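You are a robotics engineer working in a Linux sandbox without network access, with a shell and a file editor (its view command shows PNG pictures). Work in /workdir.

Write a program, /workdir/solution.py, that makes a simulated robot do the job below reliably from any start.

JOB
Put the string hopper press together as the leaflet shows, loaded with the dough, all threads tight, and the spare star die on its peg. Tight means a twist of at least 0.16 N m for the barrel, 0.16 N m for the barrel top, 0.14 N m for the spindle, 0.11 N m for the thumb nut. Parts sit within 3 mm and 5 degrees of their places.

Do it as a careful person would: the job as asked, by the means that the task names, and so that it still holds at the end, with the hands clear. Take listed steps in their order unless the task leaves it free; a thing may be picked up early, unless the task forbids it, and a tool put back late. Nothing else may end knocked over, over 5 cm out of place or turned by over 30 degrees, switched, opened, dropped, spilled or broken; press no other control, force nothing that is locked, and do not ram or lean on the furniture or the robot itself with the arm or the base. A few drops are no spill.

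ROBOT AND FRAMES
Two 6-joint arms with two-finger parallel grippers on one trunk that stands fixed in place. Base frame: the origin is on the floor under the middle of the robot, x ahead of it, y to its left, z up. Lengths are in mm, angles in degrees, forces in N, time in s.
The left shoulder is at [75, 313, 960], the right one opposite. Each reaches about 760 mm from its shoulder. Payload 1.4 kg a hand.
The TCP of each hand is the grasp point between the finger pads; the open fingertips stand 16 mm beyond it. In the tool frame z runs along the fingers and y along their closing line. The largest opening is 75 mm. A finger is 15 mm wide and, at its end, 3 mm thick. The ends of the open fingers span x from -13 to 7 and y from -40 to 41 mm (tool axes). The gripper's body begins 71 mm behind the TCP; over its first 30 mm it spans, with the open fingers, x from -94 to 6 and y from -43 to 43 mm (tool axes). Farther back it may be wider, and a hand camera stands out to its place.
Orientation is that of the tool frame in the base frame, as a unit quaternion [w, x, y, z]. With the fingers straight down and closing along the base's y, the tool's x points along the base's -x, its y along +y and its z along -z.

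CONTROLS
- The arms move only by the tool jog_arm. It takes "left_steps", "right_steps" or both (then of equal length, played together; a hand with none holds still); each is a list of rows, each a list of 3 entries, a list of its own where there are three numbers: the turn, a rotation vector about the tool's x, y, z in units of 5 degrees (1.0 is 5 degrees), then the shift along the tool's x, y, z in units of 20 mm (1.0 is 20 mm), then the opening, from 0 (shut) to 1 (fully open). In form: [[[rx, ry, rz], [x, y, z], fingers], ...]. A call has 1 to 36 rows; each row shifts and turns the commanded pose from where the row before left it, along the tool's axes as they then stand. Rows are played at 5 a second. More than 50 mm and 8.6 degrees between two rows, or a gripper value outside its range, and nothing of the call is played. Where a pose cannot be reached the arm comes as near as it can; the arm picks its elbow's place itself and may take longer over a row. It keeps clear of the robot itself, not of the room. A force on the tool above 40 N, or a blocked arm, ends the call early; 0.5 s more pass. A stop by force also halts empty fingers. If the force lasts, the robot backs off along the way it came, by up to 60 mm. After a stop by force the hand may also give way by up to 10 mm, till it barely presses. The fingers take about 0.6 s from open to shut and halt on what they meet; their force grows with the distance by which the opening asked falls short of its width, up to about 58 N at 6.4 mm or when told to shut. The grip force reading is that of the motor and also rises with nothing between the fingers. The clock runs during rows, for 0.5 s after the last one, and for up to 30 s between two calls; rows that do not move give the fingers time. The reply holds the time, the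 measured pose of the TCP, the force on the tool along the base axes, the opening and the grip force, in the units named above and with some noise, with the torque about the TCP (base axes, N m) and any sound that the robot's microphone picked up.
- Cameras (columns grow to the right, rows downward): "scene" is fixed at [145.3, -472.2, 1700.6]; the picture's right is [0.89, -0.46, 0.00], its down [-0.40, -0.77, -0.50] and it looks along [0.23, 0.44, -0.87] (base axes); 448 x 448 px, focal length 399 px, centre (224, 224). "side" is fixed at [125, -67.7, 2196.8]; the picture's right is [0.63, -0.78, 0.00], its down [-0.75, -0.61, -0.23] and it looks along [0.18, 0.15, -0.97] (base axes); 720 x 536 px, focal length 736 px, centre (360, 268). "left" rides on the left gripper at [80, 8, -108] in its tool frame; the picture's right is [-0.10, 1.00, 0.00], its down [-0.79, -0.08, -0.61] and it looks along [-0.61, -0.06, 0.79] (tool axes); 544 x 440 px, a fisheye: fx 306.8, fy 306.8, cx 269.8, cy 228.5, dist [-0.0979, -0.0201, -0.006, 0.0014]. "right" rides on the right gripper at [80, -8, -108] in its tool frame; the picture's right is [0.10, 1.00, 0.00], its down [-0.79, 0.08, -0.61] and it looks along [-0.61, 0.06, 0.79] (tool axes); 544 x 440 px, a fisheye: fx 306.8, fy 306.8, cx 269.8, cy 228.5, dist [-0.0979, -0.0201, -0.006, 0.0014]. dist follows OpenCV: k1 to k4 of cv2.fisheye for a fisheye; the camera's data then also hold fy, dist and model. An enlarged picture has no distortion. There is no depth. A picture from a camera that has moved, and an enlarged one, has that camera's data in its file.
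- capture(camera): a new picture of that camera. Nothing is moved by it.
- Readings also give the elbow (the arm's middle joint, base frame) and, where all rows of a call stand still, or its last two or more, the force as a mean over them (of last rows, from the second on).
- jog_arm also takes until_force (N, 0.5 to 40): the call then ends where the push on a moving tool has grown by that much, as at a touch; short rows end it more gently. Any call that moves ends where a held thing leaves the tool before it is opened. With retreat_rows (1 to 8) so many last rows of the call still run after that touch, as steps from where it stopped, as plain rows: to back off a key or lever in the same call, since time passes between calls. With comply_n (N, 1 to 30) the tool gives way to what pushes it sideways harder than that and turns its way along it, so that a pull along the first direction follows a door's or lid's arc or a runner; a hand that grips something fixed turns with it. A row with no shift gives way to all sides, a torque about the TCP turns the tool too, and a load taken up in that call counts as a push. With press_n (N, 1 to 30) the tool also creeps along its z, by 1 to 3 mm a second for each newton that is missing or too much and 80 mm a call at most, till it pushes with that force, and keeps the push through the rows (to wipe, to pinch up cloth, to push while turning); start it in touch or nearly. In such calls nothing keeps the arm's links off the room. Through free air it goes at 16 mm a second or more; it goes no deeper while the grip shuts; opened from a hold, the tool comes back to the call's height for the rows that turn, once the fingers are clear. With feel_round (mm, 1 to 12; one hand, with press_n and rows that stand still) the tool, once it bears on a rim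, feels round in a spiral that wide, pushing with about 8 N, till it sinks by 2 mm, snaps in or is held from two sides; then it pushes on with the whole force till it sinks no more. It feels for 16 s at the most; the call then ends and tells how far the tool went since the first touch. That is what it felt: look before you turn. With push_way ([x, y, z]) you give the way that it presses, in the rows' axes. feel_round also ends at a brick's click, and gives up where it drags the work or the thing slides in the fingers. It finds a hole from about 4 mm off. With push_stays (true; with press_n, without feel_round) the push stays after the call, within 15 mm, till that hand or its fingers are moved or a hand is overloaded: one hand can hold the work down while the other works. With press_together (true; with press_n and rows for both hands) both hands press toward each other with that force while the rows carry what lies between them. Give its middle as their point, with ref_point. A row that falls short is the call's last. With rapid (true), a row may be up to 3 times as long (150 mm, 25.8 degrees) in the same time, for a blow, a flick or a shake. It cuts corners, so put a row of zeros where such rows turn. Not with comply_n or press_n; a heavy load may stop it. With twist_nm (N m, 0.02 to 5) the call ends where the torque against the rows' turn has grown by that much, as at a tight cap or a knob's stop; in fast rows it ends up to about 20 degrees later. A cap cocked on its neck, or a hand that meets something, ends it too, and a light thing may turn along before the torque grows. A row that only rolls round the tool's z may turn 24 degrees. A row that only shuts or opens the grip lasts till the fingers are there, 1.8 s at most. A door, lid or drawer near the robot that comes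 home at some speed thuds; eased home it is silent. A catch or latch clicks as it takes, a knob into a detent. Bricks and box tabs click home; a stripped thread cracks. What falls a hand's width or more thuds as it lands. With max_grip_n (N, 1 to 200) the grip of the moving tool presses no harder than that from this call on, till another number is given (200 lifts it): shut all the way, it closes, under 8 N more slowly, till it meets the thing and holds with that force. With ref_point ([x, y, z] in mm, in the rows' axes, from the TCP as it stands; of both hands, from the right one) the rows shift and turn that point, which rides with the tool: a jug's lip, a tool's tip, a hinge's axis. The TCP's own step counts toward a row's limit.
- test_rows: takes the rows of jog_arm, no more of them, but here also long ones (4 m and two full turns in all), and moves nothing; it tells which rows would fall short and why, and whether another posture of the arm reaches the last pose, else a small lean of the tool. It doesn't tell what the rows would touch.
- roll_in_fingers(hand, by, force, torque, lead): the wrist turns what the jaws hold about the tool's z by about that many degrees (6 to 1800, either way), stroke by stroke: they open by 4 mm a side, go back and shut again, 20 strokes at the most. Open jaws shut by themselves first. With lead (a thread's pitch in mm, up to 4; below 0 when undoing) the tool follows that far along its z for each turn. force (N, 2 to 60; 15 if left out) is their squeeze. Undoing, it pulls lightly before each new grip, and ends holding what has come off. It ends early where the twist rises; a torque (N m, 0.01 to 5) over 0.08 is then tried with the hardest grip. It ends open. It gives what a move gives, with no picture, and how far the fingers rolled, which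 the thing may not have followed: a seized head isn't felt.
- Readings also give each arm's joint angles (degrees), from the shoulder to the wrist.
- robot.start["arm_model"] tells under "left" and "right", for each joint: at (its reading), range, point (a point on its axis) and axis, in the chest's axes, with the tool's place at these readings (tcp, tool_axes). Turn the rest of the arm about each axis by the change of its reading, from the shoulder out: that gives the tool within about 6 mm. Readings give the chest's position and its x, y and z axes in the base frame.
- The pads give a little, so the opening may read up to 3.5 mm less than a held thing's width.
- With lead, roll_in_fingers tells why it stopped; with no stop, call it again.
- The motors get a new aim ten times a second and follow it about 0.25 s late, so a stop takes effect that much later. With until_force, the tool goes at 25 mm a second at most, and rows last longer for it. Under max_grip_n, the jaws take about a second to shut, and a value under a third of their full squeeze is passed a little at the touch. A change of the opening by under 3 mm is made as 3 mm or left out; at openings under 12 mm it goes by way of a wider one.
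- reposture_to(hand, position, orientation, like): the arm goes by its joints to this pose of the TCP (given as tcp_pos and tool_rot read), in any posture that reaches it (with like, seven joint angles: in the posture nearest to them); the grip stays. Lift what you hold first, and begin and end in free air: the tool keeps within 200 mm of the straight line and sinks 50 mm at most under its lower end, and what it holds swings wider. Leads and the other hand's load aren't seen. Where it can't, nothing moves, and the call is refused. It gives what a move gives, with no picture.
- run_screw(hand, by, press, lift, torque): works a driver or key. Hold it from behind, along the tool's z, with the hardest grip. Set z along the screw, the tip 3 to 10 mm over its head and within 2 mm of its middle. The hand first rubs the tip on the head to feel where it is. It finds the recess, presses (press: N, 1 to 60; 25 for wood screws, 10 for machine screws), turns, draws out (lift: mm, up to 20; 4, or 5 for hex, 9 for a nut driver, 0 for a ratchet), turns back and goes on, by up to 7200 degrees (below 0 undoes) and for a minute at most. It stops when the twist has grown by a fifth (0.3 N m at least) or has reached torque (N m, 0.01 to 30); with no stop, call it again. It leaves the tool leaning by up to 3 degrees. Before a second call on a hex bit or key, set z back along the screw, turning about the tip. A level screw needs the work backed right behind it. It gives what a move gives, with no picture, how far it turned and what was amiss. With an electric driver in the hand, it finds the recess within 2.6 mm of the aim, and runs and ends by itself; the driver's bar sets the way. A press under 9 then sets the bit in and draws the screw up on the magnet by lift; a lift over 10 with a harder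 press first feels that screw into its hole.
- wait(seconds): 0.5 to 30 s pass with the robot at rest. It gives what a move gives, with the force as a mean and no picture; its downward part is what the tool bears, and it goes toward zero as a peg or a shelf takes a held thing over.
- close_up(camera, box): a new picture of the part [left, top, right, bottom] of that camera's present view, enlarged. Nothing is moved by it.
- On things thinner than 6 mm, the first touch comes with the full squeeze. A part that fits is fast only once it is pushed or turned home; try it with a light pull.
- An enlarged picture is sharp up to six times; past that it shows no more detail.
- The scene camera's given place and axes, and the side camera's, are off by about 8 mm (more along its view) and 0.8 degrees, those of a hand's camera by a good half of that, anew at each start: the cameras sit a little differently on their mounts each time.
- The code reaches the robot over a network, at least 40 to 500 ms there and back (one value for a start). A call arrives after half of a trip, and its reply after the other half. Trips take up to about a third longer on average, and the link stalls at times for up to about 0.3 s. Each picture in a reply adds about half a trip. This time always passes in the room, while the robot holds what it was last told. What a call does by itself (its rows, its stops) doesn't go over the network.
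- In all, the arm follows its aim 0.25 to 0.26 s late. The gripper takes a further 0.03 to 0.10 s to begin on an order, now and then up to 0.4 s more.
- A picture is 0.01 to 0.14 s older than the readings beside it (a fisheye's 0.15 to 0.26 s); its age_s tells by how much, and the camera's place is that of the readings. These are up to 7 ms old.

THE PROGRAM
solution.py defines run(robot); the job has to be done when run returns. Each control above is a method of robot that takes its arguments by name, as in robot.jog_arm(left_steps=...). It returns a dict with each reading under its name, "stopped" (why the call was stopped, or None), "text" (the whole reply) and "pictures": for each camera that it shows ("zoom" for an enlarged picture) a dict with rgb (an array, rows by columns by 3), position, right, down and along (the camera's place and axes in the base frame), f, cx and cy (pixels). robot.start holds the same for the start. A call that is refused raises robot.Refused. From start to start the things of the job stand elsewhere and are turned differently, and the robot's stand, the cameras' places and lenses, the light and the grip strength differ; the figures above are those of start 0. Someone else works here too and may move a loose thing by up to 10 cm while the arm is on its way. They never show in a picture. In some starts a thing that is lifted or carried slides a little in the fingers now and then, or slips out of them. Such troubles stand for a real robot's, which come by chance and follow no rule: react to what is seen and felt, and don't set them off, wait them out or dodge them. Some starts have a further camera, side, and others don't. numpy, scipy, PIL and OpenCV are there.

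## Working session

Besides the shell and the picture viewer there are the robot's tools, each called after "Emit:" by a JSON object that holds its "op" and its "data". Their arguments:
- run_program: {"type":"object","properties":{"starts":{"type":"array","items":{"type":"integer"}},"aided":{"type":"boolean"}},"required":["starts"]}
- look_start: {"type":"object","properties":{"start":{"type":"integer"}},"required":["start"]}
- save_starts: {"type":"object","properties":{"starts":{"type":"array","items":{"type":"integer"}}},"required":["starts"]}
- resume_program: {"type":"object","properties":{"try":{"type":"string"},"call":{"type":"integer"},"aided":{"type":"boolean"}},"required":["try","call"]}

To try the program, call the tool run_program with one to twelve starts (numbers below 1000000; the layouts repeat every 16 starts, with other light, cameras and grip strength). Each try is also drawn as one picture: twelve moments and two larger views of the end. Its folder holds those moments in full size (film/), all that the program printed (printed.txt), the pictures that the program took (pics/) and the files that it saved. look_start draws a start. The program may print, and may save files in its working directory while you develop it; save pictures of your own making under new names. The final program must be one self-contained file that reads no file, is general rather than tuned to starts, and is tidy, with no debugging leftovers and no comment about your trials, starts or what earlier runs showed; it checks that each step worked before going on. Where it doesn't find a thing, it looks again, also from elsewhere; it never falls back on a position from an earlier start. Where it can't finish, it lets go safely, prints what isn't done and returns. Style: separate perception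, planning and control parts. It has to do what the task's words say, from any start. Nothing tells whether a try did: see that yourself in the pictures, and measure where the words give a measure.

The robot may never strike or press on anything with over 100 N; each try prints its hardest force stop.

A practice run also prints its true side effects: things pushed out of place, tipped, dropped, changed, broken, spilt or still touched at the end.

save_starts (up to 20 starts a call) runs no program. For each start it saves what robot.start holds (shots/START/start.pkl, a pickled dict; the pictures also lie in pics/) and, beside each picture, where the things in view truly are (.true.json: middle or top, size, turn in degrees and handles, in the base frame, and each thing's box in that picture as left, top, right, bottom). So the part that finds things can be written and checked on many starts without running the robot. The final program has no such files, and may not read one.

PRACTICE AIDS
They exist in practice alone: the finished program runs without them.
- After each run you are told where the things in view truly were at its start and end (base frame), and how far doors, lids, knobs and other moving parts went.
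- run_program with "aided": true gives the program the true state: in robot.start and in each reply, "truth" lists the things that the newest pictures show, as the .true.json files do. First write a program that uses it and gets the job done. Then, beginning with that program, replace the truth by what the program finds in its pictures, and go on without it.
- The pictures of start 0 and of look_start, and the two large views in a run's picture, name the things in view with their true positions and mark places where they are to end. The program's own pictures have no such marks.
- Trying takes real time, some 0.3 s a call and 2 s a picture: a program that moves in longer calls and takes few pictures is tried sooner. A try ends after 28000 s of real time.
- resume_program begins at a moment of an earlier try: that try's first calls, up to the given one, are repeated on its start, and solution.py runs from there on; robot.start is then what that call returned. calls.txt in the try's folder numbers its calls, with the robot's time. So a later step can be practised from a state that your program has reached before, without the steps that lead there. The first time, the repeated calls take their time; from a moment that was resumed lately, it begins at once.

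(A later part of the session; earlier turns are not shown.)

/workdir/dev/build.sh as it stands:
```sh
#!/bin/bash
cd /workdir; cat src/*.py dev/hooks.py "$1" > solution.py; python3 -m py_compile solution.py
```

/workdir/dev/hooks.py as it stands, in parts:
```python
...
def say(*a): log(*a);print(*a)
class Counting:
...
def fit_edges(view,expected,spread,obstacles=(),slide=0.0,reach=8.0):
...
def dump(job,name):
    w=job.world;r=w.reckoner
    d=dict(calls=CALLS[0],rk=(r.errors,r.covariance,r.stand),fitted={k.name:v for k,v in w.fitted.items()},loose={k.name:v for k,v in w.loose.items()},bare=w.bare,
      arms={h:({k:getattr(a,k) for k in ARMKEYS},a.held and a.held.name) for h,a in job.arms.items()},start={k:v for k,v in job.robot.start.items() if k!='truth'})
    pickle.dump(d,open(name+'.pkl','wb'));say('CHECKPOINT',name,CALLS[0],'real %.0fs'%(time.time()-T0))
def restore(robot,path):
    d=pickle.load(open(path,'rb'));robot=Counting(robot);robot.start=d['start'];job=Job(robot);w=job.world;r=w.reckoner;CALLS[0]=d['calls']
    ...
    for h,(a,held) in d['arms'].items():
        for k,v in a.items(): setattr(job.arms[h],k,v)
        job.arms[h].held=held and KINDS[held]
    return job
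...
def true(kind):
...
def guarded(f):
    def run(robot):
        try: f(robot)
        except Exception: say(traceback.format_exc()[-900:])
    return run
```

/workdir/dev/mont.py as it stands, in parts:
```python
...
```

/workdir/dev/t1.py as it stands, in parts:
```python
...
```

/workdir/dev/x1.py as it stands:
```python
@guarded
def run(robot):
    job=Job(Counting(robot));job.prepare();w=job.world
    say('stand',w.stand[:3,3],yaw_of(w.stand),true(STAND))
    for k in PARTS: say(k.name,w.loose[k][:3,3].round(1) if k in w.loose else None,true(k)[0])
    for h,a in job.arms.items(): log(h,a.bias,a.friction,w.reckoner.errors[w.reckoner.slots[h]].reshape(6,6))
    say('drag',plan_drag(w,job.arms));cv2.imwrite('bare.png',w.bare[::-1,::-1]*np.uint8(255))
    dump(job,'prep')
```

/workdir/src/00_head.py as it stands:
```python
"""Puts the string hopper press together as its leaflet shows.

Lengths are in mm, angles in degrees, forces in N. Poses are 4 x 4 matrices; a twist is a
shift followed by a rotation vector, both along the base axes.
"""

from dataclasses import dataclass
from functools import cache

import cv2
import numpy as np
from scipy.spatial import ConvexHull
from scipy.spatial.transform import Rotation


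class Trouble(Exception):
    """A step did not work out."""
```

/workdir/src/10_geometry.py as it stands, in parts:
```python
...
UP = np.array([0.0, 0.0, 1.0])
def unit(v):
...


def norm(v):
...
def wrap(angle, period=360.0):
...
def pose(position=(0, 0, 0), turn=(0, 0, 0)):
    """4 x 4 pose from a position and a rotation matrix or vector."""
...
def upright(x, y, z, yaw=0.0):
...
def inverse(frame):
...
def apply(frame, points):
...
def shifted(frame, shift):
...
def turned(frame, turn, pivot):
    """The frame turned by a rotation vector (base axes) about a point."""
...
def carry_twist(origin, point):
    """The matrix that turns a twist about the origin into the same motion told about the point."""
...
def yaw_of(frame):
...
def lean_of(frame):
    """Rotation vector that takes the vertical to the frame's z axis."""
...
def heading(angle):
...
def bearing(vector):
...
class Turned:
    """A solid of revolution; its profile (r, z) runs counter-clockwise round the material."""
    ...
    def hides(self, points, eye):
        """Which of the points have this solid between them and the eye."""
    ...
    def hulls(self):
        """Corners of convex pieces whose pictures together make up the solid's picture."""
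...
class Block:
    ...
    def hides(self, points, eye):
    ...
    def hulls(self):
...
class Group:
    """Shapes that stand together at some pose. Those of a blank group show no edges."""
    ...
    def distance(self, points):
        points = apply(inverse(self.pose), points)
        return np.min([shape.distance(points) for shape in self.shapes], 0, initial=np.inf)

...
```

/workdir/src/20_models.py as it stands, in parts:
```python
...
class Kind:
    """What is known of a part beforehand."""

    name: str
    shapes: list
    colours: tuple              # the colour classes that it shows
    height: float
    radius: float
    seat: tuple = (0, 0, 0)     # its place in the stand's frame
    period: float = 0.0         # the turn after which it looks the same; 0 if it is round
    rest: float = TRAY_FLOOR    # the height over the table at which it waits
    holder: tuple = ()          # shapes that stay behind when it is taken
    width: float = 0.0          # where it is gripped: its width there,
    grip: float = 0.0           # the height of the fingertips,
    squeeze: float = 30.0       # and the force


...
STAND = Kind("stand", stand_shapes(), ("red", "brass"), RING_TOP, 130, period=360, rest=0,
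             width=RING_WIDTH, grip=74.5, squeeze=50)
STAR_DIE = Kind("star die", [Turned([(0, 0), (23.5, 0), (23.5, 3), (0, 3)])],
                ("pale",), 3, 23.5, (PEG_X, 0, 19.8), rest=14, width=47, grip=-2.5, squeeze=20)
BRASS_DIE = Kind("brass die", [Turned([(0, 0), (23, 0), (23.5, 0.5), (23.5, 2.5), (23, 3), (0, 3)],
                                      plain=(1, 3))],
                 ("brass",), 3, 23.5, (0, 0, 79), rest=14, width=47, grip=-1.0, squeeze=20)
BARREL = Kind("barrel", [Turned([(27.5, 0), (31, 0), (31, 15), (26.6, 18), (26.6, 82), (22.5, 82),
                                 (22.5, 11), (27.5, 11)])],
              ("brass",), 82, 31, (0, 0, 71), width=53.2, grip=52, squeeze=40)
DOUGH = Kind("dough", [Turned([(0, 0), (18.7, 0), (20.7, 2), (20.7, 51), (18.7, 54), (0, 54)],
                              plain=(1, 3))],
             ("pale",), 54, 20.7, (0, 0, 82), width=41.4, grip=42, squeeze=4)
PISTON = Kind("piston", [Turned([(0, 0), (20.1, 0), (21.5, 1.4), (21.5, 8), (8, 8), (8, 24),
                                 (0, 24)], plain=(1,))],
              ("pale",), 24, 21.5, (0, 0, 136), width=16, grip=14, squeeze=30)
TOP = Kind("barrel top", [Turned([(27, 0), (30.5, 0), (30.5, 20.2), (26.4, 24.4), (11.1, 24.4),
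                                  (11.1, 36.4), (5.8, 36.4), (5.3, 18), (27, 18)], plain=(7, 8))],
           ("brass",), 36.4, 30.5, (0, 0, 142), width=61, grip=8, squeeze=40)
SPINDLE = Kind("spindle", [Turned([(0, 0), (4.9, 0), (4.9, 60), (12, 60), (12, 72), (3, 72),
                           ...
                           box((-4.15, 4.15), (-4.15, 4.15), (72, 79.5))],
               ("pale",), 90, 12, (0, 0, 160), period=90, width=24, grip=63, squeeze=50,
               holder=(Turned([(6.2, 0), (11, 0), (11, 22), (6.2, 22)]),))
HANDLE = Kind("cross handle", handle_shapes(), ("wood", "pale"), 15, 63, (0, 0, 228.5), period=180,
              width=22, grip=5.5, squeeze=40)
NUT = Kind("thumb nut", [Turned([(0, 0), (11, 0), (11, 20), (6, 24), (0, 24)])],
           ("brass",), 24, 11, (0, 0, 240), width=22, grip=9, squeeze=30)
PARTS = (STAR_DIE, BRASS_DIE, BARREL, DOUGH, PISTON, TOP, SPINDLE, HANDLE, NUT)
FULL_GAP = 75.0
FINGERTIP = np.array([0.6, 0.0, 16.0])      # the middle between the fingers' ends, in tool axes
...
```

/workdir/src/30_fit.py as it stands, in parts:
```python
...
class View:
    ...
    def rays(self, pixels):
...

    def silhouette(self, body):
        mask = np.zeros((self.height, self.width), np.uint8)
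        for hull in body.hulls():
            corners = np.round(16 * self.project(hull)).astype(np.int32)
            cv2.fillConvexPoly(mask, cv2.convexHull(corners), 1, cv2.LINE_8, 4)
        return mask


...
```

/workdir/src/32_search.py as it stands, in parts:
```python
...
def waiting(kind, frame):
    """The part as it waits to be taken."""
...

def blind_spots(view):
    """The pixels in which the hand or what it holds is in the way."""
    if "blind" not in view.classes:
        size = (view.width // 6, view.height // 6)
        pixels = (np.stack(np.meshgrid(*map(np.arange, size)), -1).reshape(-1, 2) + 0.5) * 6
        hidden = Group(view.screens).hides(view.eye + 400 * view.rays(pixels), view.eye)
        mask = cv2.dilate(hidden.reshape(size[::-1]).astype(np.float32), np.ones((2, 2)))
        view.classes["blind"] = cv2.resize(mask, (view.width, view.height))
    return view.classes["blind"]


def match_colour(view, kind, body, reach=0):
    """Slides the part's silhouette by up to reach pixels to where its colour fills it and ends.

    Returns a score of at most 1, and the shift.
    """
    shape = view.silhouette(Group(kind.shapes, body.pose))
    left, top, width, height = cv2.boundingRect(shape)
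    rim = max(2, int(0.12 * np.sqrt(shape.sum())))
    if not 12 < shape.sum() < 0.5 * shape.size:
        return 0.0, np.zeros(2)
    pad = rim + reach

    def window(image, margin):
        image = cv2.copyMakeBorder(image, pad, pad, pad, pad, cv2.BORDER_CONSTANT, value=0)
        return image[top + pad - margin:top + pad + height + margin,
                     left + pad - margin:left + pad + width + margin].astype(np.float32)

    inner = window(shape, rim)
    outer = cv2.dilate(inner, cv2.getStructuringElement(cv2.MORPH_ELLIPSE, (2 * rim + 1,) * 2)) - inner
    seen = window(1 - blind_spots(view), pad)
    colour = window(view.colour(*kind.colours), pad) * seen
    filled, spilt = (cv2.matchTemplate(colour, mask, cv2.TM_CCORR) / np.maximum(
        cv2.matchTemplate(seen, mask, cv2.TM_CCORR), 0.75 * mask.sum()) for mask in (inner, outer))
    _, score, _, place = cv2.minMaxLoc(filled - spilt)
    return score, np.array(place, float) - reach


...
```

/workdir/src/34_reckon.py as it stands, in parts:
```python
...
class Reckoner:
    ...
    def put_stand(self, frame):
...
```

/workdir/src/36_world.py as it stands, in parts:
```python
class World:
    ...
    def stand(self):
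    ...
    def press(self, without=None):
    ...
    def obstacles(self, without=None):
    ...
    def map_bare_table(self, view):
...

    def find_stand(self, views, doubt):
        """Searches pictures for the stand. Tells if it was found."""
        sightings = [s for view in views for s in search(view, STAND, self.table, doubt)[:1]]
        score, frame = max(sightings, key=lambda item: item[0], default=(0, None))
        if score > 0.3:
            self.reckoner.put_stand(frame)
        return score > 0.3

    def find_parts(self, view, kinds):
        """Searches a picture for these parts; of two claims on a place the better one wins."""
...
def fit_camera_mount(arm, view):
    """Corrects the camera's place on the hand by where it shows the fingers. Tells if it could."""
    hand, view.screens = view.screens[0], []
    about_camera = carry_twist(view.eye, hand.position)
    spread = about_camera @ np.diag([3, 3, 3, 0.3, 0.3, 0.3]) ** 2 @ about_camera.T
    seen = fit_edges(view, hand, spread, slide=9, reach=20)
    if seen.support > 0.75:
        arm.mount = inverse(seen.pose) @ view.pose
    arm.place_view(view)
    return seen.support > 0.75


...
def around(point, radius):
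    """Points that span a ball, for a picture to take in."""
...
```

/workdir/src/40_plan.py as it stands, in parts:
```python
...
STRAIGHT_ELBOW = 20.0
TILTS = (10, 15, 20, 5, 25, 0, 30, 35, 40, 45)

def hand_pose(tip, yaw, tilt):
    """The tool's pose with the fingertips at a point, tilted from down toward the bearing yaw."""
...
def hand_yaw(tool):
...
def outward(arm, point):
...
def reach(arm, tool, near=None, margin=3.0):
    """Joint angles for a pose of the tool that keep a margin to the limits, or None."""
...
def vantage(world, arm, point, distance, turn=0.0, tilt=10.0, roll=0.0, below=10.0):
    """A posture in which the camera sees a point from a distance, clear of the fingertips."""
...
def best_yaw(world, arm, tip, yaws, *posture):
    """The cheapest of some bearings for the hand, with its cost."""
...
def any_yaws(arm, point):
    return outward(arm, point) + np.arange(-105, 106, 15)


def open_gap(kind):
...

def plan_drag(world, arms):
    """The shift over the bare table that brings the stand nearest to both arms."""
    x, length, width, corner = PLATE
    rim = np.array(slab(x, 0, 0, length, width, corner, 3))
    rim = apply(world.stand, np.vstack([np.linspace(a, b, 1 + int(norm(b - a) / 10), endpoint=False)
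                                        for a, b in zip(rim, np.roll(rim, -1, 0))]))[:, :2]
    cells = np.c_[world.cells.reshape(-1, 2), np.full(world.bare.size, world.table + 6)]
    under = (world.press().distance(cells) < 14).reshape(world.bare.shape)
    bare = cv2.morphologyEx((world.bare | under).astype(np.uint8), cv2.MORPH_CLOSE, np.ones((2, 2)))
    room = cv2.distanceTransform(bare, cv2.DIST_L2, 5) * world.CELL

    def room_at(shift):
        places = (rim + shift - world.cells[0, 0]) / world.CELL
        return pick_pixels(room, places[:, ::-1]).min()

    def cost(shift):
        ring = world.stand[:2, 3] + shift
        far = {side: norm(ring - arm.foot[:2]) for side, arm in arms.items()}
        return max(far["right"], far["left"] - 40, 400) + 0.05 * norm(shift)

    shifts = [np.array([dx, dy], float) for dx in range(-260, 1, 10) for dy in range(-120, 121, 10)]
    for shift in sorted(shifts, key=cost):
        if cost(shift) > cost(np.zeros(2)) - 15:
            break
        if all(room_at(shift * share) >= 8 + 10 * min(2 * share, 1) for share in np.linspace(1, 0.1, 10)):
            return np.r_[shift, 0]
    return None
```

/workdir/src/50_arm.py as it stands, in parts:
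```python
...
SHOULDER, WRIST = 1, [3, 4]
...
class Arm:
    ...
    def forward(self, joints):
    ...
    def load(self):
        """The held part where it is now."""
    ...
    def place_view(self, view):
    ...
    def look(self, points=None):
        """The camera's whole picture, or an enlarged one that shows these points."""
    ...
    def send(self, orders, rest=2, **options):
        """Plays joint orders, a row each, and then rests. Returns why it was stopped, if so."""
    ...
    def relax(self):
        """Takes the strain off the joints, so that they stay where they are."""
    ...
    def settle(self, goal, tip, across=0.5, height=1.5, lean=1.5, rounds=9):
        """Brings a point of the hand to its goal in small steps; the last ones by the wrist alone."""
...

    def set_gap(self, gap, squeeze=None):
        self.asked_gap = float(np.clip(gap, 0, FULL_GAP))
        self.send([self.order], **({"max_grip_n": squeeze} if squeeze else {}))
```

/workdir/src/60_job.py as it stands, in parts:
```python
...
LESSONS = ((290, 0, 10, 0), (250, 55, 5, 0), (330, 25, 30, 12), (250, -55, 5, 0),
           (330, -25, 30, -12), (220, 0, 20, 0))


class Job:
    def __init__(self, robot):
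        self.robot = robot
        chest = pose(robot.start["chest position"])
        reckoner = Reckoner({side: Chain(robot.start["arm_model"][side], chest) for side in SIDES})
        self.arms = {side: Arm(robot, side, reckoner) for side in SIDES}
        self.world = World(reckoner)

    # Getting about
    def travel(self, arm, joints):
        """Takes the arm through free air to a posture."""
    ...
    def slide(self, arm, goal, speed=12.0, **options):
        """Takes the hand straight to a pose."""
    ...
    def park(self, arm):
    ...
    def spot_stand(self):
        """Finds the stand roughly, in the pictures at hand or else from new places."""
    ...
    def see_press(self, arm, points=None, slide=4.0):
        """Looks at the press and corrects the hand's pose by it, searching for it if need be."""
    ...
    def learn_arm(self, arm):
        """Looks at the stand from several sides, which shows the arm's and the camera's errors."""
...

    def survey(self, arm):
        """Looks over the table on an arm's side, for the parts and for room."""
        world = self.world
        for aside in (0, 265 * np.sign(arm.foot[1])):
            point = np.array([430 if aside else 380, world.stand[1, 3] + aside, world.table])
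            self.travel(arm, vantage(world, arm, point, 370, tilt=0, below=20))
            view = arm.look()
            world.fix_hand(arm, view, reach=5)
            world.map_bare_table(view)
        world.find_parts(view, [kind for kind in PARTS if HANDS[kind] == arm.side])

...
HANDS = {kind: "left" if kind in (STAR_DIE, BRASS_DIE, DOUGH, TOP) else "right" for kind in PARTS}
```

```bash
cd /workdir && sed -i 's/return np.min(\[shape.distance(points) for shape in self.shapes\], 0, initial=np.inf)/return np.min([np.full(len(points), np.inf),\n                       *(shape.distance(points) for shape in self.shapes)], 0)/' src/10_geometry.py && sed -i 's/say(traceback.format_exc()\[-900:\])/say(*[f"{f.name}:{f.lineno}" for f in traceback.extract_tb(__import__("sys").exc_info()[2])],traceback.format_exc().splitlines()[-1][:200])/' dev/hooks.py && dev/build.sh dev/x1.py && python3 dev/t1.py 0 1
```

```text
0 sc stand:78/51 1.0s
0 le stand:52/13 stare: 0/30 brase:56/33 barrl:66/13 dough: 0/24 pistn: 0/20 barrp:--/39 spine: 0/20 crose: 0/ 0 thumt: 0/59 1.4s
0 ri stand:62/16 stare:--/51 brase: 0/37 barrl:58/64 dough: 0/24 pistn:65/24 barrp:46/41 spine:29/14 crose:56/26 thumt:66/18 1.5s
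```

Emit:
{"op": "run_program", "data": {"starts": [0,11], "aided": true}}

```text
start 0: the program ran to its end; ended at 64 s after 34 calls; force stops 0; side effects: none; picture: runs/013_start0/film.png
truly, at the start (base frame, mm): press stand middle [520.0, 114.0, 761.0], turned 172.0 degrees; brass die middle [444.0, 320.0, 735.0], turned -93.0 degrees; star die middle [449.0, 424.0, 735.0], turned -93.0 degrees; dough roll middle [569.0, 418.0, 751.0], turned -93.0 degrees; piston middle [403.0, -112.0, 736.0], turned -83.0 degrees; cross handle middle [483.0, -152.0, 731.0], turned -83.0 degrees; barrel middle [556.0, -93.0, 765.0], turned -83.0 degrees; barrel top middle [590.0, 335.0, 742.0], turned -64.0 degrees; spindle middle [569.0, -197.0, 769.0], turned -83.0 degrees; thumb nut middle [416.0, -216.0, 736.0], turned -83.0 degrees; yellow t-shirt middle [532.0, 700.0, 742.0], its own corners (two of the hem, then the upper outer ends) [[481.0, 676.0, 723.0], [536.0, 706.0, 722.0], [565.0, 638.0, 721.0], [488.0, 815.0, 721.0]], the middle of its top edge [578.0, 735.0, 722.0], 22% lying open; parts tray middle [512.0, 376.0, 727.0], turned -93.0 degrees; parts tray middle [484.0, -162.0, 733.0], turned -83.0 degrees
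truly, at the end (base frame, mm): press stand middle [520.0, 114.0, 761.0], turned 172.0 degrees; brass die middle [444.0, 320.0, 735.0], turned -93.0 degrees; star die middle [449.0, 424.0, 735.0], turned -93.0 degrees; dough roll middle [569.0, 418.0, 751.0], turned -93.0 degrees; piston middle [403.0, -112.0, 736.0], turned -83.0 degrees; cross handle middle [483.0, -152.0, 731.0], turned -83.0 degrees; barrel middle [556.0, -93.0, 765.0], turned -83.0 degrees; barrel top middle [590.0, 335.0, 742.0], turned -64.0 degrees; spindle middle [569.0, -197.0, 769.0], turned -83.0 degrees; thumb nut middle [416.0, -216.0, 736.0], turned -83.0 degrees; parts tray middle [512.0, 376.0, 727.0], turned -93.0 degrees; parts tray middle [484.0, -162.0, 733.0], turned -83.0 degrees; yellow t-shirt middle [532.0, 700.0, 742.0], its own corners (two of the hem, then the upper outer ends) [[481.0, 676.0, 723.0], [536.0, 706.0, 722.0], [565.0, 638.0, 721.0], [488.0, 815.0, 721.0]], the middle of its top edge [578.0, 735.0, 722.0], 22% lying open
stand [488.   120.4  718.42] 172.2143869863896 ([520.0, 114.0, 761.0], [720.0, 802.0], 172.0, 0)
star die [440.6 420.8 735.9] [449.0, 424.0, 735.0]
brass die [435.4 316.3 733.2] [444.0, 320.0, 735.0]
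barrel [552.9 -89.3 719.8] [556.0, -93.0, 765.0]
dough [562.2 413.6 722.3] [569.0, 418.0, 751.0]
piston [ 396.2 -110.9  724.9] [403.0, -112.0, 736.0]
barrel top [582.8 329.8 720.9] [590.0, 335.0, 742.0]
spindle None [569.0, -197.0, 769.0]
cross handle [ 477.6 -150.7  721.1] [483.0, -152.0, 731.0]
thumb nut [ 410.5 -214.9  722.3] [416.0, -216.0, 736.0]
drag [-120.  -60.    0.]
CHECKPOINT prep 34 real 57s

start 11: the program ran to its end; ended at 29 s after 14 calls; force stops 0; side effects: none; picture: runs/013_start11/film.png
truly, at the start (base frame, mm): press stand middle [514.0, 171.0, 761.0], turned 19.0 degrees; brass die middle [415.0, 355.0, 735.0], turned -90.0 degrees; star die middle [415.0, 460.0, 735.0], turned -90.0 degrees; dough roll middle [536.0, 488.0, 751.0], turned 91.0 degrees; piston middle [410.0, -51.0, 736.0], turned -89.0 degrees; cross handle middle [487.0, -99.0, 731.0], turned -89.0 degrees; barrel middle [565.0, -47.0, 765.0], turned -89.0 degrees; barrel top middle [530.0, 384.0, 742.0], turned -80.0 degrees; spindle middle [568.0, -152.0, 769.0], turned -89.0 degrees; thumb nut middle [413.0, -156.0, 736.0], turned -89.0 degrees; parts tray middle [480.0, 415.0, 727.0], turned -90.0 degrees; parts tray middle [487.0, -109.0, 733.0], turned -89.0 degrees
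truly, at the end (base frame, mm): press stand middle [514.0, 171.0, 761.0], turned 19.0 degrees; brass die middle [415.0, 355.0, 735.0], turned -90.0 degrees; star die middle [415.0, 460.0, 735.0], turned -90.0 degrees; dough roll middle [536.0, 488.0, 751.0], turned 91.0 degrees; piston middle [410.0, -51.0, 736.0], turned -89.0 degrees; cross handle middle [487.0, -99.0, 731.0], turned -89.0 degrees; barrel middle [565.0, -47.0, 765.0], turned -89.0 degrees; barrel top middle [530.0, 384.0, 742.0], turned -80.0 degrees; spindle middle [568.0, -152.0, 769.0], turned -89.0 degrees; thumb nut middle [413.0, -156.0, 736.0], turned -89.0 degrees; parts tray middle [480.0, 415.0, 727.0], turned -90.0 degrees; parts tray middle [487.0, -109.0, 733.0], turned -89.0 degrees; leaflet middle [809.0, 153.0, 853.0], turned -90.0 degrees
run:1528 run:1533 prepare:1457 learn_arm:1439 <run_path>.Trouble: the left arm could not be measured
```

```bash
cd /workdir && grep fit runs/013_start11/dev.log | cut -c1-150; grep -v follow runs/013_start0/dev.log | cut -c1-150 | sed -n 9,45p; python3 dev/mont.py dev/m.png 4 400 runs/013_start11/v000{4,6}.jpg runs/013_start0/v00{08,16,18,20,29,31,33}.jpg runs/013_start0/bare.png 2>&1 | tail -1; ls runs/013_start0
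```

```text
[4] fit fit_camera_mount sup 0.64 d [-1.65  0.6  -1.89  0.21  0.09 -0.1 ] sd [0.34 0.12 0.55 0.19 0.26 0.25]
[6] fit fit_camera_mount sup 0.59 d [-0.06 -6.06 -0.04 -0.26  0.02  0.01] sd [0.35 0.13 0.58 0.2  0.27 0.25]
[8] fit fit_camera_mount sup 0.63 d [-0.59 -0.28 -2.64  0.23  0.17 -0.08] sd [0.37 0.12 0.34 0.16 0.24 0.27]
[10] fit fit_camera_mount sup 0.61 d [-0.46  1.84 -1.83  0.24 -0.11 -0.13] sd [0.23 0.26 0.58 0.23 0.24 0.24]
[12] fit fit_camera_mount sup 0.66 d [-1.52  1.43 -1.72  0.29  0.03 -0.02] sd [0.36 0.15 0.26 0.15 0.25 0.25]
[14] fit fit_camera_mount sup 0.68 d [-3.13 -4.79 -2.68 -0.14  0.22 -0.04] sd [0.25 0.19 0.27 0.2  0.22 0.27]
[21] fit fit_camera_mount sup 0.99 d [ 0.61  4.97 -4.09 -0.05 -0.04  0.08] sd [0.15 0.11 0.2  0.14 0.16 0.24]
[23] fit fix_hand sup 0.93 d [-0.27  0.08  6.48  1.84 -0.26  0.  ] sd [0.1  0.11 0.12 0.06 0.04 0.07]
[25] fit fix_hand sup 0.95 d [ 0.36  0.51  0.18  0.15 -0.11  0.01] sd [0.06 0.12 0.09 0.08 0.05 0.07]
[27] fit fix_hand sup 0.94 d [ 0.17  0.17  1.   -0.06 -0.14  0.01] sd [0.08 0.12 0.1  0.06 0.04 0.07]
[29] fit fix_hand sup 0.93 d [-0.56  1.3   0.07  0.1   0.04  0.04] sd [0.13 0.1  0.1  0.05 0.04 0.07]
[31] fit fix_hand sup 0.93 d [ 0.26  0.93 -0.13  0.08  0.14  0.01] sd [0.52 0.43 0.7  0.19 0.17 0.21]
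[33] fit fix_hand sup 0.93 d [-0.87 -2.33 -3.23 -0.3   0.21  0.08] sd [0.51 0.78 0.81 0.22 0.24 0.21]
[34] stand [488.   120.4  718.42] 172.2143869863896 ([520.0, 114.0, 761.0], [720.0, 802.0], 172.0, 0)
[34] star die [440.6 420.8 735.9] [449.0, 424.0, 735.0]
[34] brass die [435.4 316.3 733.2] [444.0, 320.0, 735.0]
[34] barrel [552.9 -89.3 719.8] [556.0, -93.0, 765.0]
[34] dough [562.2 413.6 722.3] [569.0, 418.0, 751.0]
[34] piston [ 396.2 -110.9  724.9] [403.0, -112.0, 736.0]
[34] barrel top [582.8 329.8 720.9] [590.0, 335.0, 742.0]
[34] spindle None [569.0, -197.0, 769.0]
[34] cross handle [ 477.6 -150.7  721.1] [483.0, -152.0, 731.0]
[34] thumb nut [ 410.5 -214.9  722.3] [416.0, -216.0, 736.0]
[34] left [-0.    0.17 -0.18 -0.04  0.07  0.04] [0.28 0.86 0.67 0.51 0.44 0.52] [[ 1.22  0.43  0.37  1.4   1.85  2.31]
 [-0.16 -0.37  0.71 -0.13 -0.97 -0.14]
 [-0.52 -0.08  0.03 -0.23 -0.19 -0.02]
 [-0.16 -0.01  0.02 -0.01 -0.06 -0.07]
 [ 0.   -0.08 -0.05 -0.04 -0.01 -0.  ]
 [-0.01 -0.    0.02 -0.01 -0.   -0.  ]]
[34] right [-0.08  0.22 -0.35  0.12  0.04 -0.04] [0.32 0.91 0.67 0.42 0.45 0.3 ] [[ 0.53  0.17  0.07  1.    0.9   0.75]
 [ 0.36  0.29 -0.55 -0.2  -0.64  0.06]
 [-0.12  0.07 -0.03  0.13  0.02 -0.  ]
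 [-0.15 -0.01  0.01 -0.02 -0.08 -0.06]
 [ 0.   -0.03 -0.04 -0.02 -0.02 -0.  ]
 [ 0.    0.01  0.01  0.   -0.    0.  ]]
[34] drag [-120.  -60.    0.]
[34] CHECKPOINT prep 34 real 57s
AttributeError: 'NoneType' object has no attribute 'shape'
bare.png
calls.txt
dev.log
film
film.png
pics
prep.pkl
printed.txt
solution.py
v0004.jpg
v0006.jpg
v0008.jpg
v0010.jpg
v0012.jpg
v0014.jpg
v0016.jpg
v0018.jpg
v0021.jpg
v0023.jpg
v0025.jpg
v0027.jpg
v0029.jpg
v0031.jpg
v0033.jpg
```

```bash
cd /workdir && python3 dev/mont.py dev/m.png 4 400 runs/013_start11/v000{4,6}.jpg runs/013_start0/v00{08,16,18,21,29,33}.jpg; ls runs/013_start0/pics | head -3; head -3 runs/013_start0/calls.txt
```

```text
000_left.json
000_left.png
000_right.json
1 5.8 s jog_arm
2 8.1 s jog_arm
3 11.6 s jog_arm
```

View /workdir/dev/m.png

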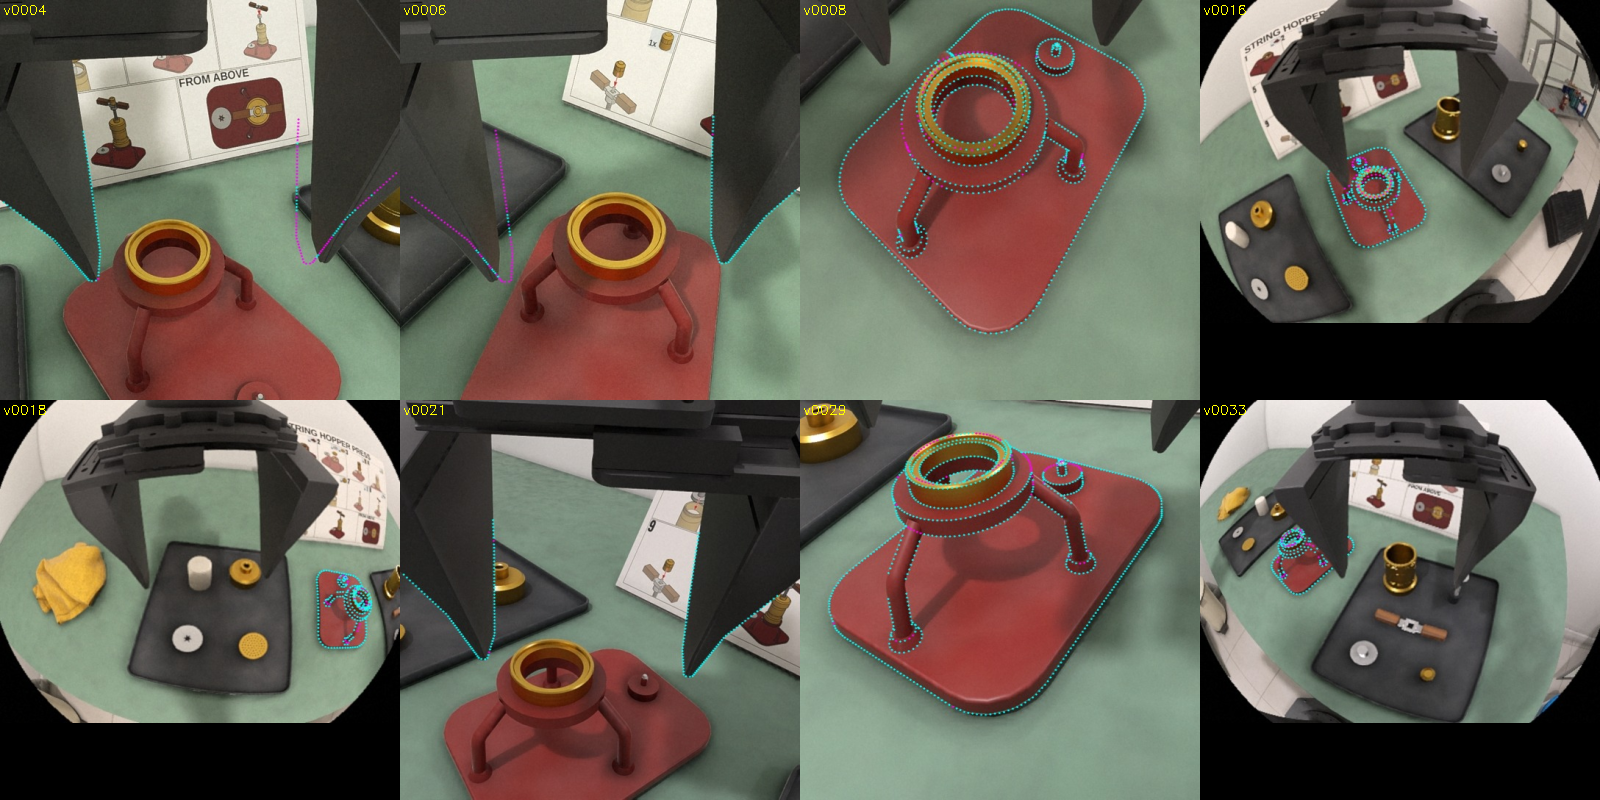

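```bash
cd /workdir && python3 - <<'E'
s=open('src/36_world.py').read()
s=s.replace('''    seen = fit_edges(view, hand, spread, slide=9, reach=20)
    if seen.support > 0.75:
        arm.mount = inverse(seen.pose) @ view.pose
    arm.place_view(view)
    return seen.support > 0.75
''','''    sight, seen = unit(hand.position - view.eye), None
    for depth in (0, -6, 6, -12, 12):
        start = Group(hand.shapes, shifted(hand.pose, depth * sight))
        if seen is None or seen.support < 0.92:
            fit = fit_edges(view, start, spread, slide=12, reach=20)
            seen = fit if seen is None or fit.support > seen.support else seen
    if seen.support > 0.8:
        arm.mount = inverse(seen.pose) @ view.pose
    arm.place_view(view)
    return seen.support > 0.8
''')
s=s.replace('''    def find_stand(self''','''    def fix_part(self, view, kind, slide=10.0):
        """Finds a loose part's exact pose from a close picture. Tells if it is there."""
        spread = (slide, slide, 3, 0.4, 0.4, 5 if kind.period > 90 else 0.01)
        seen = fit_edges(view, waiting(kind, self.loose[kind]), spread, self.obstacles(kind), slide, 14)
        there = seen.support > 0.55 and match_colour(view, kind, Group([], seen.pose), 2)[0] > 0.2
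        if there:
            self.loose[kind] = upright(*seen.pose[:3, 3], yaw_of(seen.pose))
        return there

    def find_stand(self''')
open('src/36_world.py','w').write(s)

s=open('src/20_models.py').read()
s=s.replace('''    width: float = 0.0          # where''','''    patch: tuple = ()           # the shapes that show its colour, if not all do
    width: float = 0.0          # where''')
s=s.replace('''               holder=(Turned''','''               patch=(Turned([(0, 60), (12, 60), (12, 72), (4, 72), (3, 90), (0, 90)]),),
               holder=(Turned''')
open('src/20_models.py','w').write(s)
s=open('src/32_search.py').read()
s=s.replace("view.silhouette(Group(kind.shapes, body.pose))","view.silhouette(Group(kind.patch or kind.shapes, body.pose))")
open('src/32_search.py','w').write(s)

s=open('src/50_arm.py').read()
s=s.replace('''    def set_gap(self''','''    def sinking(self, tip):
        """How a point of the hand moves for a millimetre's descent by the shoulder alone, and
        the degrees which that takes."""
        tool, rates = self.forward(self.joints)[:2]
        way = (carry_twist(tool[:3, 3], apply(tool, tip)) @ rates)[:3, SHOULDER]
        return way / -way[2], 1 / -way[2]

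    def sink(self, depth):
        """Lowers the hand by the shoulder alone: the other joints stick, so it stays in line."""
        turn = depth * self.sinking(FINGERTIP)[1]
        first, last = self.order.copy(), self.order.copy()
        first[:3] = (self.joints + self.bias)[:3]
        last[:3] = first[:3]
        last[SHOULDER] += turn + np.sign(turn) * self.friction[SHOULDER]
        return self.send(np.linspace(first, last, 2 + int(norm(last - first) / 0.25)))

    def set_gap(self''')
open('src/50_arm.py','w').write(s)

s=open('src/40_plan.py').read()
s=s.replace('''def plan_drag(''','''def plan_grasp(world, arm, kind, seat, pick_yaws=None, seat_yaws=None):
    """The tilt and the two bearings of the hand for taking a part and bringing it to its seat."""
    start, end = (frame[:3, 3] + UP * kind.grip for frame in (world.loose[kind], seat))
    best = (np.inf,)
    for tilt in sorted(TILTS, key=lambda tilt: abs(tilt - kind.tilt)):
        cost = 0.4 * abs(tilt - kind.tilt)
        if cost < best[0]:
            put, seat_yaw = best_yaw(world, arm, end, seat_yaws or any_yaws(arm, end), tilt,
                                     kind.width + 8, RISE + kind.depth)
            if cost + put < best[0]:
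                take, pick_yaw = best_yaw(world, arm, start, pick_yaws or any_yaws(arm, start), tilt,
                                          open_gap(kind), hover_height(kind), kind)
                best = min(best, (cost + put + take, tilt, pick_yaw, seat_yaw), key=lambda b: b[0])
    if best[0] == np.inf:
        raise Trouble(f"the {kind.name} cannot be reached")
    return best[1:]


def hover_height(kind):
    """How far over its grip the hand waits before it comes down on a part."""
    return max(kind.height - kind.grip + 15, 28)


def carrying_pose(arm, point, yaw):
    """The tool's pose that holds its part upright on a point, with the hand at a bearing."""
    tool = turned(arm.tool, -lean_of(arm.tool @ arm.hold), point)
    tool = turned(tool, UP * (yaw - hand_yaw(tool)), point)
    return shifted(tool, point - (tool @ arm.hold)[:3, 3])


def plan_drag(''')
s=s.replace("return outward(arm, point) + np.arange(-105, 106, 15)","return list(outward(arm, point) + np.arange(-105, 106, 15))")
s=s.replace("TILTS = (10, 15, 20, 5, 25, 0, 30, 35, 40, 45)","TILTS = range(0, 50, 5)\nRISE = 15.0         # how far over its mouth a part is brought before it is lined up")
open('src/40_plan.py','w').write(s)

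s=open('src/20_models.py').read()
s=s.replace('''    squeeze: float = 30.0       # and the force
''','''    squeeze: float = 30.0       # the force,
    tilt: float = 10.0          # and the tilt of the hand that suits best
    depth: float = 0.0          # how far it goes down from the first touch to its seat
''')
s=s.replace("grip=-2.5, squeeze=20)","grip=-2.5, squeeze=20,\n                depth=10.1)")
s=s.replace("grip=-1.0, squeeze=20)","grip=-0.5, squeeze=20,\n                 tilt=0, depth=3)")
s=s.replace("grip=52, squeeze=40)","grip=52, squeeze=40, depth=11)")
s=s.replace("grip=42, squeeze=4)","grip=42, squeeze=4, depth=71)")
s=s.replace("grip=14, squeeze=30)","grip=14, squeeze=30, depth=17)")
s=s.replace("grip=8, squeeze=40)","grip=8, squeeze=40, depth=11)")
s=s.replace("grip=63, squeeze=50,","grip=63, squeeze=50, depth=18.4,")
s=s.replace("grip=5.5, squeeze=40)","grip=5.5, squeeze=40, depth=18)")
s=s.replace("grip=9, squeeze=30)","grip=9, squeeze=30, depth=10)")
open('src/20_models.py','w').write(s)

s=open('src/60_job.py').read()
a=s.index("    def survey(self");b=s.index("HANDS = ")
s=s[:a]+'''    def survey(self, arm, kinds):
        """Looks over the table from one place after another till these parts are found."""
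        world, missing, side = self.world, list(kinds), np.sign(arm.foot[1])
        for x, y, turn in SURVEY_SPOTS:
            point = np.array([x, self.middle + side * y, world.table])
            joints = vantage(world, arm, point, 370, side * turn, tilt=5, below=24)
            if joints is not None:
                self.travel(arm, joints)
                view = arm.look()
                world.map_bare_table(view)
                missing = [kind for kind in missing if kind not in world.find_parts(view, missing)]
            if not missing:
                break
        return missing

    def prepare(self):
        world = self.world
        self.spot_stand()
        self.middle = world.stand[1, 3]
        for arm in self.arms.values():
            self.park(arm)
        for arm in self.arms.values():
            self.learn_arm(arm)
            self.travel(arm, vantage(world, arm, world.stand[:3, 3] - (110, 0, 0), 370, 0, 0, 0, 20))
            world.map_bare_table(arm.look())
            self.survey(arm, [kind for kind in PARTS if HANDS[kind] == arm.side])
            self.park(arm)

    def draw_stand_near(self):
        """Slides the stand toward the robot, where both hands can work on it from above."""
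        world, shift = self.world, plan_drag(self.world, self.arms)
        if shift is None:
            return
        target = world.stand[:3, 3] + shift
        arm = min(self.arms.values(), key=lambda arm: norm(arm.foot - world.stand[:3, 3]))
        tip = apply(world.stand, UP * STAND.grip)
        cost, yaw, tilt = min((*best_yaw(world, arm, tip, any_yaws(arm, tip), tilt, FULL_GAP, 35),
                               tilt) for tilt in TILTS[2:])
        arm.asked_gap = FULL_GAP
        self.travel(arm, reach(arm, hand_pose(tip + UP * 30, yaw, tilt)))
        self.see_press(arm, around(tip, 70))
        goal = hand_pose(apply(world.stand, UP * (STAND.grip + 1)), yaw, tilt)
        self.slide(arm, goal)
        arm.settle(goal, FINGERTIP, across=1.5, height=1.5)
        arm.set_gap(0, STAND.squeeze)
        grasp = inverse(arm.tool) @ world.stand
        for _ in range(2):
            shift = (target - (arm.tool @ grasp)[:3, 3]) * (1, 1, 0)
            if norm(shift) > 8:
                goal = shifted(goal, shift)
                self.slide(arm, goal, free=False)
        arm.relax()
        world.reckoner.put_stand(arm.tool @ grasp)
        arm.set_gap(FULL_GAP)
        self.slide(arm, shifted(arm.tool, UP * 40))
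        self.see_press(arm, around(apply(world.stand, UP * 40), 90), slide=8)

    # Taking a part

    def see_part(self, arm, kind, slide=10.0):
        points = np.vstack(Group(kind.shapes, self.world.loose[kind]).hulls())
        view = arm.look(np.vstack([points + slide + 3, points - slide - 3]))
        return self.world.fix_part(view, kind, slide)

    def take(self, arm, kind):
        """Picks a part up. Returns the bearing at which the hand is to bring it to its seat."""
        world = self.world
        tilt, yaw, seat_yaw = plan_grasp(world, arm, kind, world.stand @ pose(kind.seat))

        def grasp(above=0.0):
            return hand_pose(apply(world.loose[kind], UP * (kind.grip + above)), yaw, tilt)

        arm.asked_gap = open_gap(kind)
        self.travel(arm, reach(arm, grasp(hover_height(kind))))
        if not self.see_part(arm, kind):
            raise Trouble(f"the {kind.name} is not where it was")
        arm.settle(grasp(hover_height(kind)), FINGERTIP, across=3, height=8, lean=3)
        self.slide(arm, grasp(1.0))
        for _ in range(3):
            arm.settle(grasp(), FINGERTIP, across=1.0, height=1.0)
            if not self.see_part(arm, kind, slide=3):
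                raise Trouble(f"the {kind.name} is not where it was")
            miss = arm.miss(grasp(), FINGERTIP)
            if norm(miss[:2]) < 1.8 and abs(miss[2]) < 1.3:
                break
        arm.set_gap(0, kind.squeeze)
        if abs(arm.gap - kind.width + 1) > 3.5:
            raise Trouble(f"the fingers did not close on the {kind.name}")
        arm.held, arm.hold = kind, inverse(arm.tool) @ world.loose.pop(kind)
        arm.hold[1, 3] -= apply(arm.hold, UP * kind.grip)[1]
        self.slide(arm, shifted(arm.tool, UP * (35 if kind.holder else 18)), free=False)
        return seat_yaw

    # Bringing it to its seat

    def mouth(self, kind):
        """Where the part's underside first meets the press."""
        return apply(self.world.stand, kind.seat + UP * kind.depth)

    def line_up(self, arm, yaw, above=4.0, within=0.6):
        """Holds the part just over its mouth, as the camera sees the two."""
        kind, foot = arm.held, arm.hold[:3, 3]
        self.travel(arm, reach(arm, carrying_pose(arm, self.mouth(kind) + UP * RISE, yaw)))
        self.see_press(arm, around(self.mouth(kind), 75))

        def goal(height):
            point = self.mouth(kind) - arm.sinking(arm.hold[:3, 3])[0] * height
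            return carrying_pose(arm, point, yaw)

        self.slide(arm, goal(above + 1))
        for _ in range(5):
            arm.settle(goal(above), arm.hold[:3, 3], across=1.5, height=1.8, lean=1.2, rounds=4)
            height = (arm.load().position - self.mouth(kind))[2]
            arm.settle(goal(height), arm.hold[:3, 3], across=0.6 * within, height=3, lean=2.5, rounds=5)
            self.see_press(arm, around(self.mouth(kind), 50), slide=0)
            height = (arm.load().position - self.mouth(kind))[2]
            if norm(arm.miss(goal(height), arm.hold[:3, 3])[:2]) < within:
                break
        return height

    def let_go(self, arm, rise=30.0):
        kind = arm.held
        arm.relax()
        arm.set_gap(kind.width + 8)
        arm.held = None
        self.slide(arm, shifted(arm.tool, UP * rise))


'''+s[b:]
s=s.replace('''class Job:''','''# Places to look for parts from: ahead, aside of the stand's first place, and the hand's turn.
SURVEY_SPOTS = ((470, 265, 0), (470, 200, 25), (520, 320, -25), (380, 265, 0), (400, 60, 0))


class Job:''').replace('(220, 0, 20, 0))\n\n\n#','(220, 0, 20, 0))\n#')
open('src/60_job.py','w').write(s)
E
cat > dev/x2.py <<'E'
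def rel(job,kind):
    t=true(kind);s=true(STAND)
    ring=np.array(s[0][:2])+25*heading(s[2])[:2];seat=ring+kind.seat[0]*heading(s[2])[:2]
    say('TRUE',kind.name,'off',np.array(t[0][:2])-seat,'z',np.array(t[1])-720,'yaw',wrap(t[2]-s[2]),'tilt',t[3])
@guarded
def run(robot):
    job=Job(Counting(robot));job.prepare();w=job.world
    say('missing',[k.name for k in PARTS if k not in w.loose],'drag',plan_drag(w,job.arms),w.stand[:3,3]);cv2.imwrite('bare.png',w.bare[::-1,::-1]*np.uint8(255))
    job.draw_stand_near();say('stand',w.stand[:3,3],yaw_of(w.stand),true(STAND))
    job.park(job.arms['right']);dump(job,'prep')
    a=job.arms['left']
    for k in (STAR_DIE,BRASS_DIE):
        yaw=job.take(a,k);h=job.line_up(a,yaw);say(k.name,'h',h,'hold',a.hold[:3,3],lean_of(a.load().pose),'off',a.load().position-job.mouth(k))
        a.sink(h+k.depth+3 if k is STAR_DIE else h+2);job.see_press(a,around(job.mouth(k),50));say('off',a.load().position-job.mouth(k),lean_of(a.load().pose))
        job.let_go(a);w.fitted[k]=pose(k.seat);job.see_press(a,around(job.mouth(k),50));rel(job,k)
    job.park(a);dump(job,'dies')
E
dev/build.sh dev/x2.py
```

```text
(no output)
```

Emit:
{"op": "run_program", "data": {"starts": [0,11], "aided": true}}

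```text
start 0: the program ran to its end; ended at 95 s after 47 calls; force stops 0; side effects: none; picture: runs/014_start0/film.png
truly, at the start (base frame, mm): press stand middle [520.0, 114.0, 761.0], turned 172.0 degrees; brass die middle [444.0, 320.0, 735.0], turned -93.0 degrees; star die middle [449.0, 424.0, 735.0], turned -93.0 degrees; dough roll middle [569.0, 418.0, 751.0], turned -93.0 degrees; piston middle [403.0, -112.0, 736.0], turned -83.0 degrees; cross handle middle [483.0, -152.0, 731.0], turned -83.0 degrees; barrel middle [556.0, -93.0, 765.0], turned -83.0 degrees; barrel top middle [590.0, 335.0, 742.0], turned -64.0 degrees; spindle middle [569.0, -197.0, 769.0], turned -83.0 degrees; thumb nut middle [416.0, -216.0, 736.0], turned -83.0 degrees; yellow t-shirt middle [532.0, 700.0, 742.0], its own corners (two of the hem, then the upper outer ends) [[481.0, 676.0, 723.0], [536.0, 706.0, 722.0], [565.0, 638.0, 721.0], [488.0, 815.0, 721.0]], the middle of its top edge [578.0, 735.0, 722.0], 22% lying open; parts tray middle [512.0, 376.0, 727.0], turned -93.0 degrees; parts tray middle [484.0, -162.0, 733.0], turned -83.0 degrees
truly, at the end (base frame, mm): press stand middle [395.0, 57.0, 761.0], turned 179.0 degrees; brass die middle [444.0, 320.0, 735.0], turned -93.0 degrees; star die middle [449.0, 424.0, 735.0], turned -93.0 degrees; dough roll middle [569.0, 418.0, 751.0], turned -93.0 degrees; piston middle [403.0, -112.0, 736.0], turned -83.0 degrees; cross handle middle [483.0, -152.0, 731.0], turned -83.0 degrees; barrel middle [556.0, -93.0, 765.0], turned -83.0 degrees; barrel top middle [590.0, 335.0, 742.0], turned -64.0 degrees; spindle middle [569.0, -197.0, 769.0], turned -83.0 degrees; thumb nut middle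 [416.0, -216.0, 736.0], turned -83.0 degrees; parts tray middle [512.0, 376.0, 727.0], turned -93.0 degrees; yellow t-shirt middle [532.0, 700.0, 742.0], its own corners (two of the hem, then the upper outer ends) [[481.0, 676.0, 723.0], [536.0, 706.0, 722.0], [565.0, 638.0, 721.0], [488.0, 815.0, 721.0]], the middle of its top edge [578.0, 735.0, 722.0], 22% lying open; parts tray middle [484.0, -162.0, 733.0], turned -83.0 degrees
missing [] drag [-120.  -60.    0.] [487.27 120.98 716.54]
stand [362.21  59.13 716.65] 179.0303331040369 ([395.0, 57.0, 761.0], [720.0, 802.0], 179.0, 0)
CHECKPOINT prep 45 real 78s
run:1704 run:1719 take:1584 see_part:1572 fix_part:960 match_colour:777 colour:601 KeyError: 'pale'

start 11: the program ran to its end; ended at 100 s after 55 calls; force stops 0; side effects: none; picture: runs/014_start11/film.png
truly, at the start (base frame, mm): press stand middle [514.0, 171.0, 761.0], turned 19.0 degrees; brass die middle [415.0, 355.0, 735.0], turned -90.0 degrees; star die middle [415.0, 460.0, 735.0], turned -90.0 degrees; dough roll middle [536.0, 488.0, 751.0], turned 91.0 degrees; piston middle [410.0, -51.0, 736.0], turned -89.0 degrees; cross handle middle [487.0, -99.0, 731.0], turned -89.0 degrees; barrel middle [565.0, -47.0, 765.0], turned -89.0 degrees; barrel top middle [530.0, 384.0, 742.0], turned -80.0 degrees; spindle middle [568.0, -152.0, 769.0], turned -89.0 degrees; thumb nut middle [413.0, -156.0, 736.0], turned -89.0 degrees; parts tray middle [480.0, 415.0, 727.0], turned -90.0 degrees; parts tray middle [487.0, -109.0, 733.0], turned -89.0 degrees
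truly, at the end (base frame, mm): press stand middle [397.0, 109.0, 761.0], turned 26.0 degrees; brass die middle [415.0, 355.0, 735.0], turned -90.0 degrees; star die middle [415.0, 460.0, 735.0], turned -90.0 degrees; dough roll middle [536.0, 488.0, 751.0], turned 91.0 degrees; piston middle [410.0, -51.0, 736.0], turned -89.0 degrees; cross handle middle [487.0, -99.0, 731.0], turned -89.0 degrees; barrel middle [565.0, -47.0, 765.0], turned -89.0 degrees; barrel top middle [530.0, 384.0, 742.0], turned -80.0 degrees; spindle middle [568.0, -152.0, 769.0], turned -89.0 degrees; thumb nut middle [413.0, -156.0, 736.0], turned -89.0 degrees; parts tray middle [480.0, 415.0, 727.0], turned -90.0 degrees; yellow t-shirt middle [532.0, 750.0, 742.0], its own corners (two of the hem, then the upper outer ends) [[481.0, 726.0, 723.0], [536.0, 756.0, 722.0], [565.0, 688.0, 721.0], [488.0, 865.0, 721.0]], the middle of its top edge [578.0, 785.0, 722.0], 22% lying open; parts tray middle [487.0, -109.0, 733.0], turned -89.0 degrees
missing [] drag [-120.  -60.    0.] [536.2  186.53 717.86]
stand [418.36 124.06 717.76] 26.405633855768045 ([397.0, 109.0, 761.0], [720.0, 802.0], 26.0, 0)
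CHECKPOINT prep 53 real 87s
run:1704 run:1719 take:1584 see_part:1572 fix_part:960 match_colour:777 colour:601 KeyError: 'pale'
```

```bash
cd /workdir && python3 - <<'E'
s=open('src/32_search.py').read()
a=s.index("def blind_spots");b=s.index("def match_colour")
s=s[:a]+s[b:]
s=s.replace("blind_spots(view)","view.blind")
open('src/32_search.py','w').write(s)
s=open('src/30_fit.py').read()
s=s.replace('''    def silhouette(self''','''    @cached_property
    def blind(self):
        """The pixels in which the hand or what it holds is in the way."""
        size = (self.width // 6, self.height // 6)
        pixels = (np.stack(np.meshgrid(*map(np.arange, size)), -1).reshape(-1, 2) + 0.5) * 6
        hidden = Group(self.screens).hides(self.eye + 400 * self.rays(pixels), self.eye)
        mask = cv2.dilate(hidden.reshape(size[::-1]).astype(np.float32), np.ones((2, 2)))
        return cv2.resize(mask, (self.width, self.height))

    def silhouette(self''')
open('src/30_fit.py','w').write(s)
s=open('src/00_head.py').read()
s=s.replace("import cache\n","import cache, cached_property\n")
open('src/00_head.py','w').write(s)
s=open('dev/x2.py').read()
a=s.index("def rel");b=s.index("@guarded")
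open('dev/hooks.py','a').write(s[a:b])
open('dev/x2.py','w').write(s[b:])
E
cat > dev/x3.py <<'E'
@guarded
def run(robot):
    job=restore(robot,'/workdir/runs/014_start0/prep.pkl');w=job.world
    a=job.arms['left']
    for k in (STAR_DIE,BRASS_DIE):
        yaw=job.take(a,k);h=job.line_up(a,yaw);say(k.name,'h',h,'hold',a.hold[:3,3],lean_of(a.load().pose),'off',a.load().position-job.mouth(k))
        a.sink(h+k.depth+3 if k is STAR_DIE else h+2);job.see_press(a,around(job.mouth(k),50));say('off',a.load().position-job.mouth(k),lean_of(a.load().pose))
        job.let_go(a);w.fitted[k]=pose(k.seat);job.see_press(a,around(job.mouth(k),50));rel(job,k)
    job.park(a);dump(job,'dies')
E
dev/build.sh dev/x3.py
```

```text
(no output)
```

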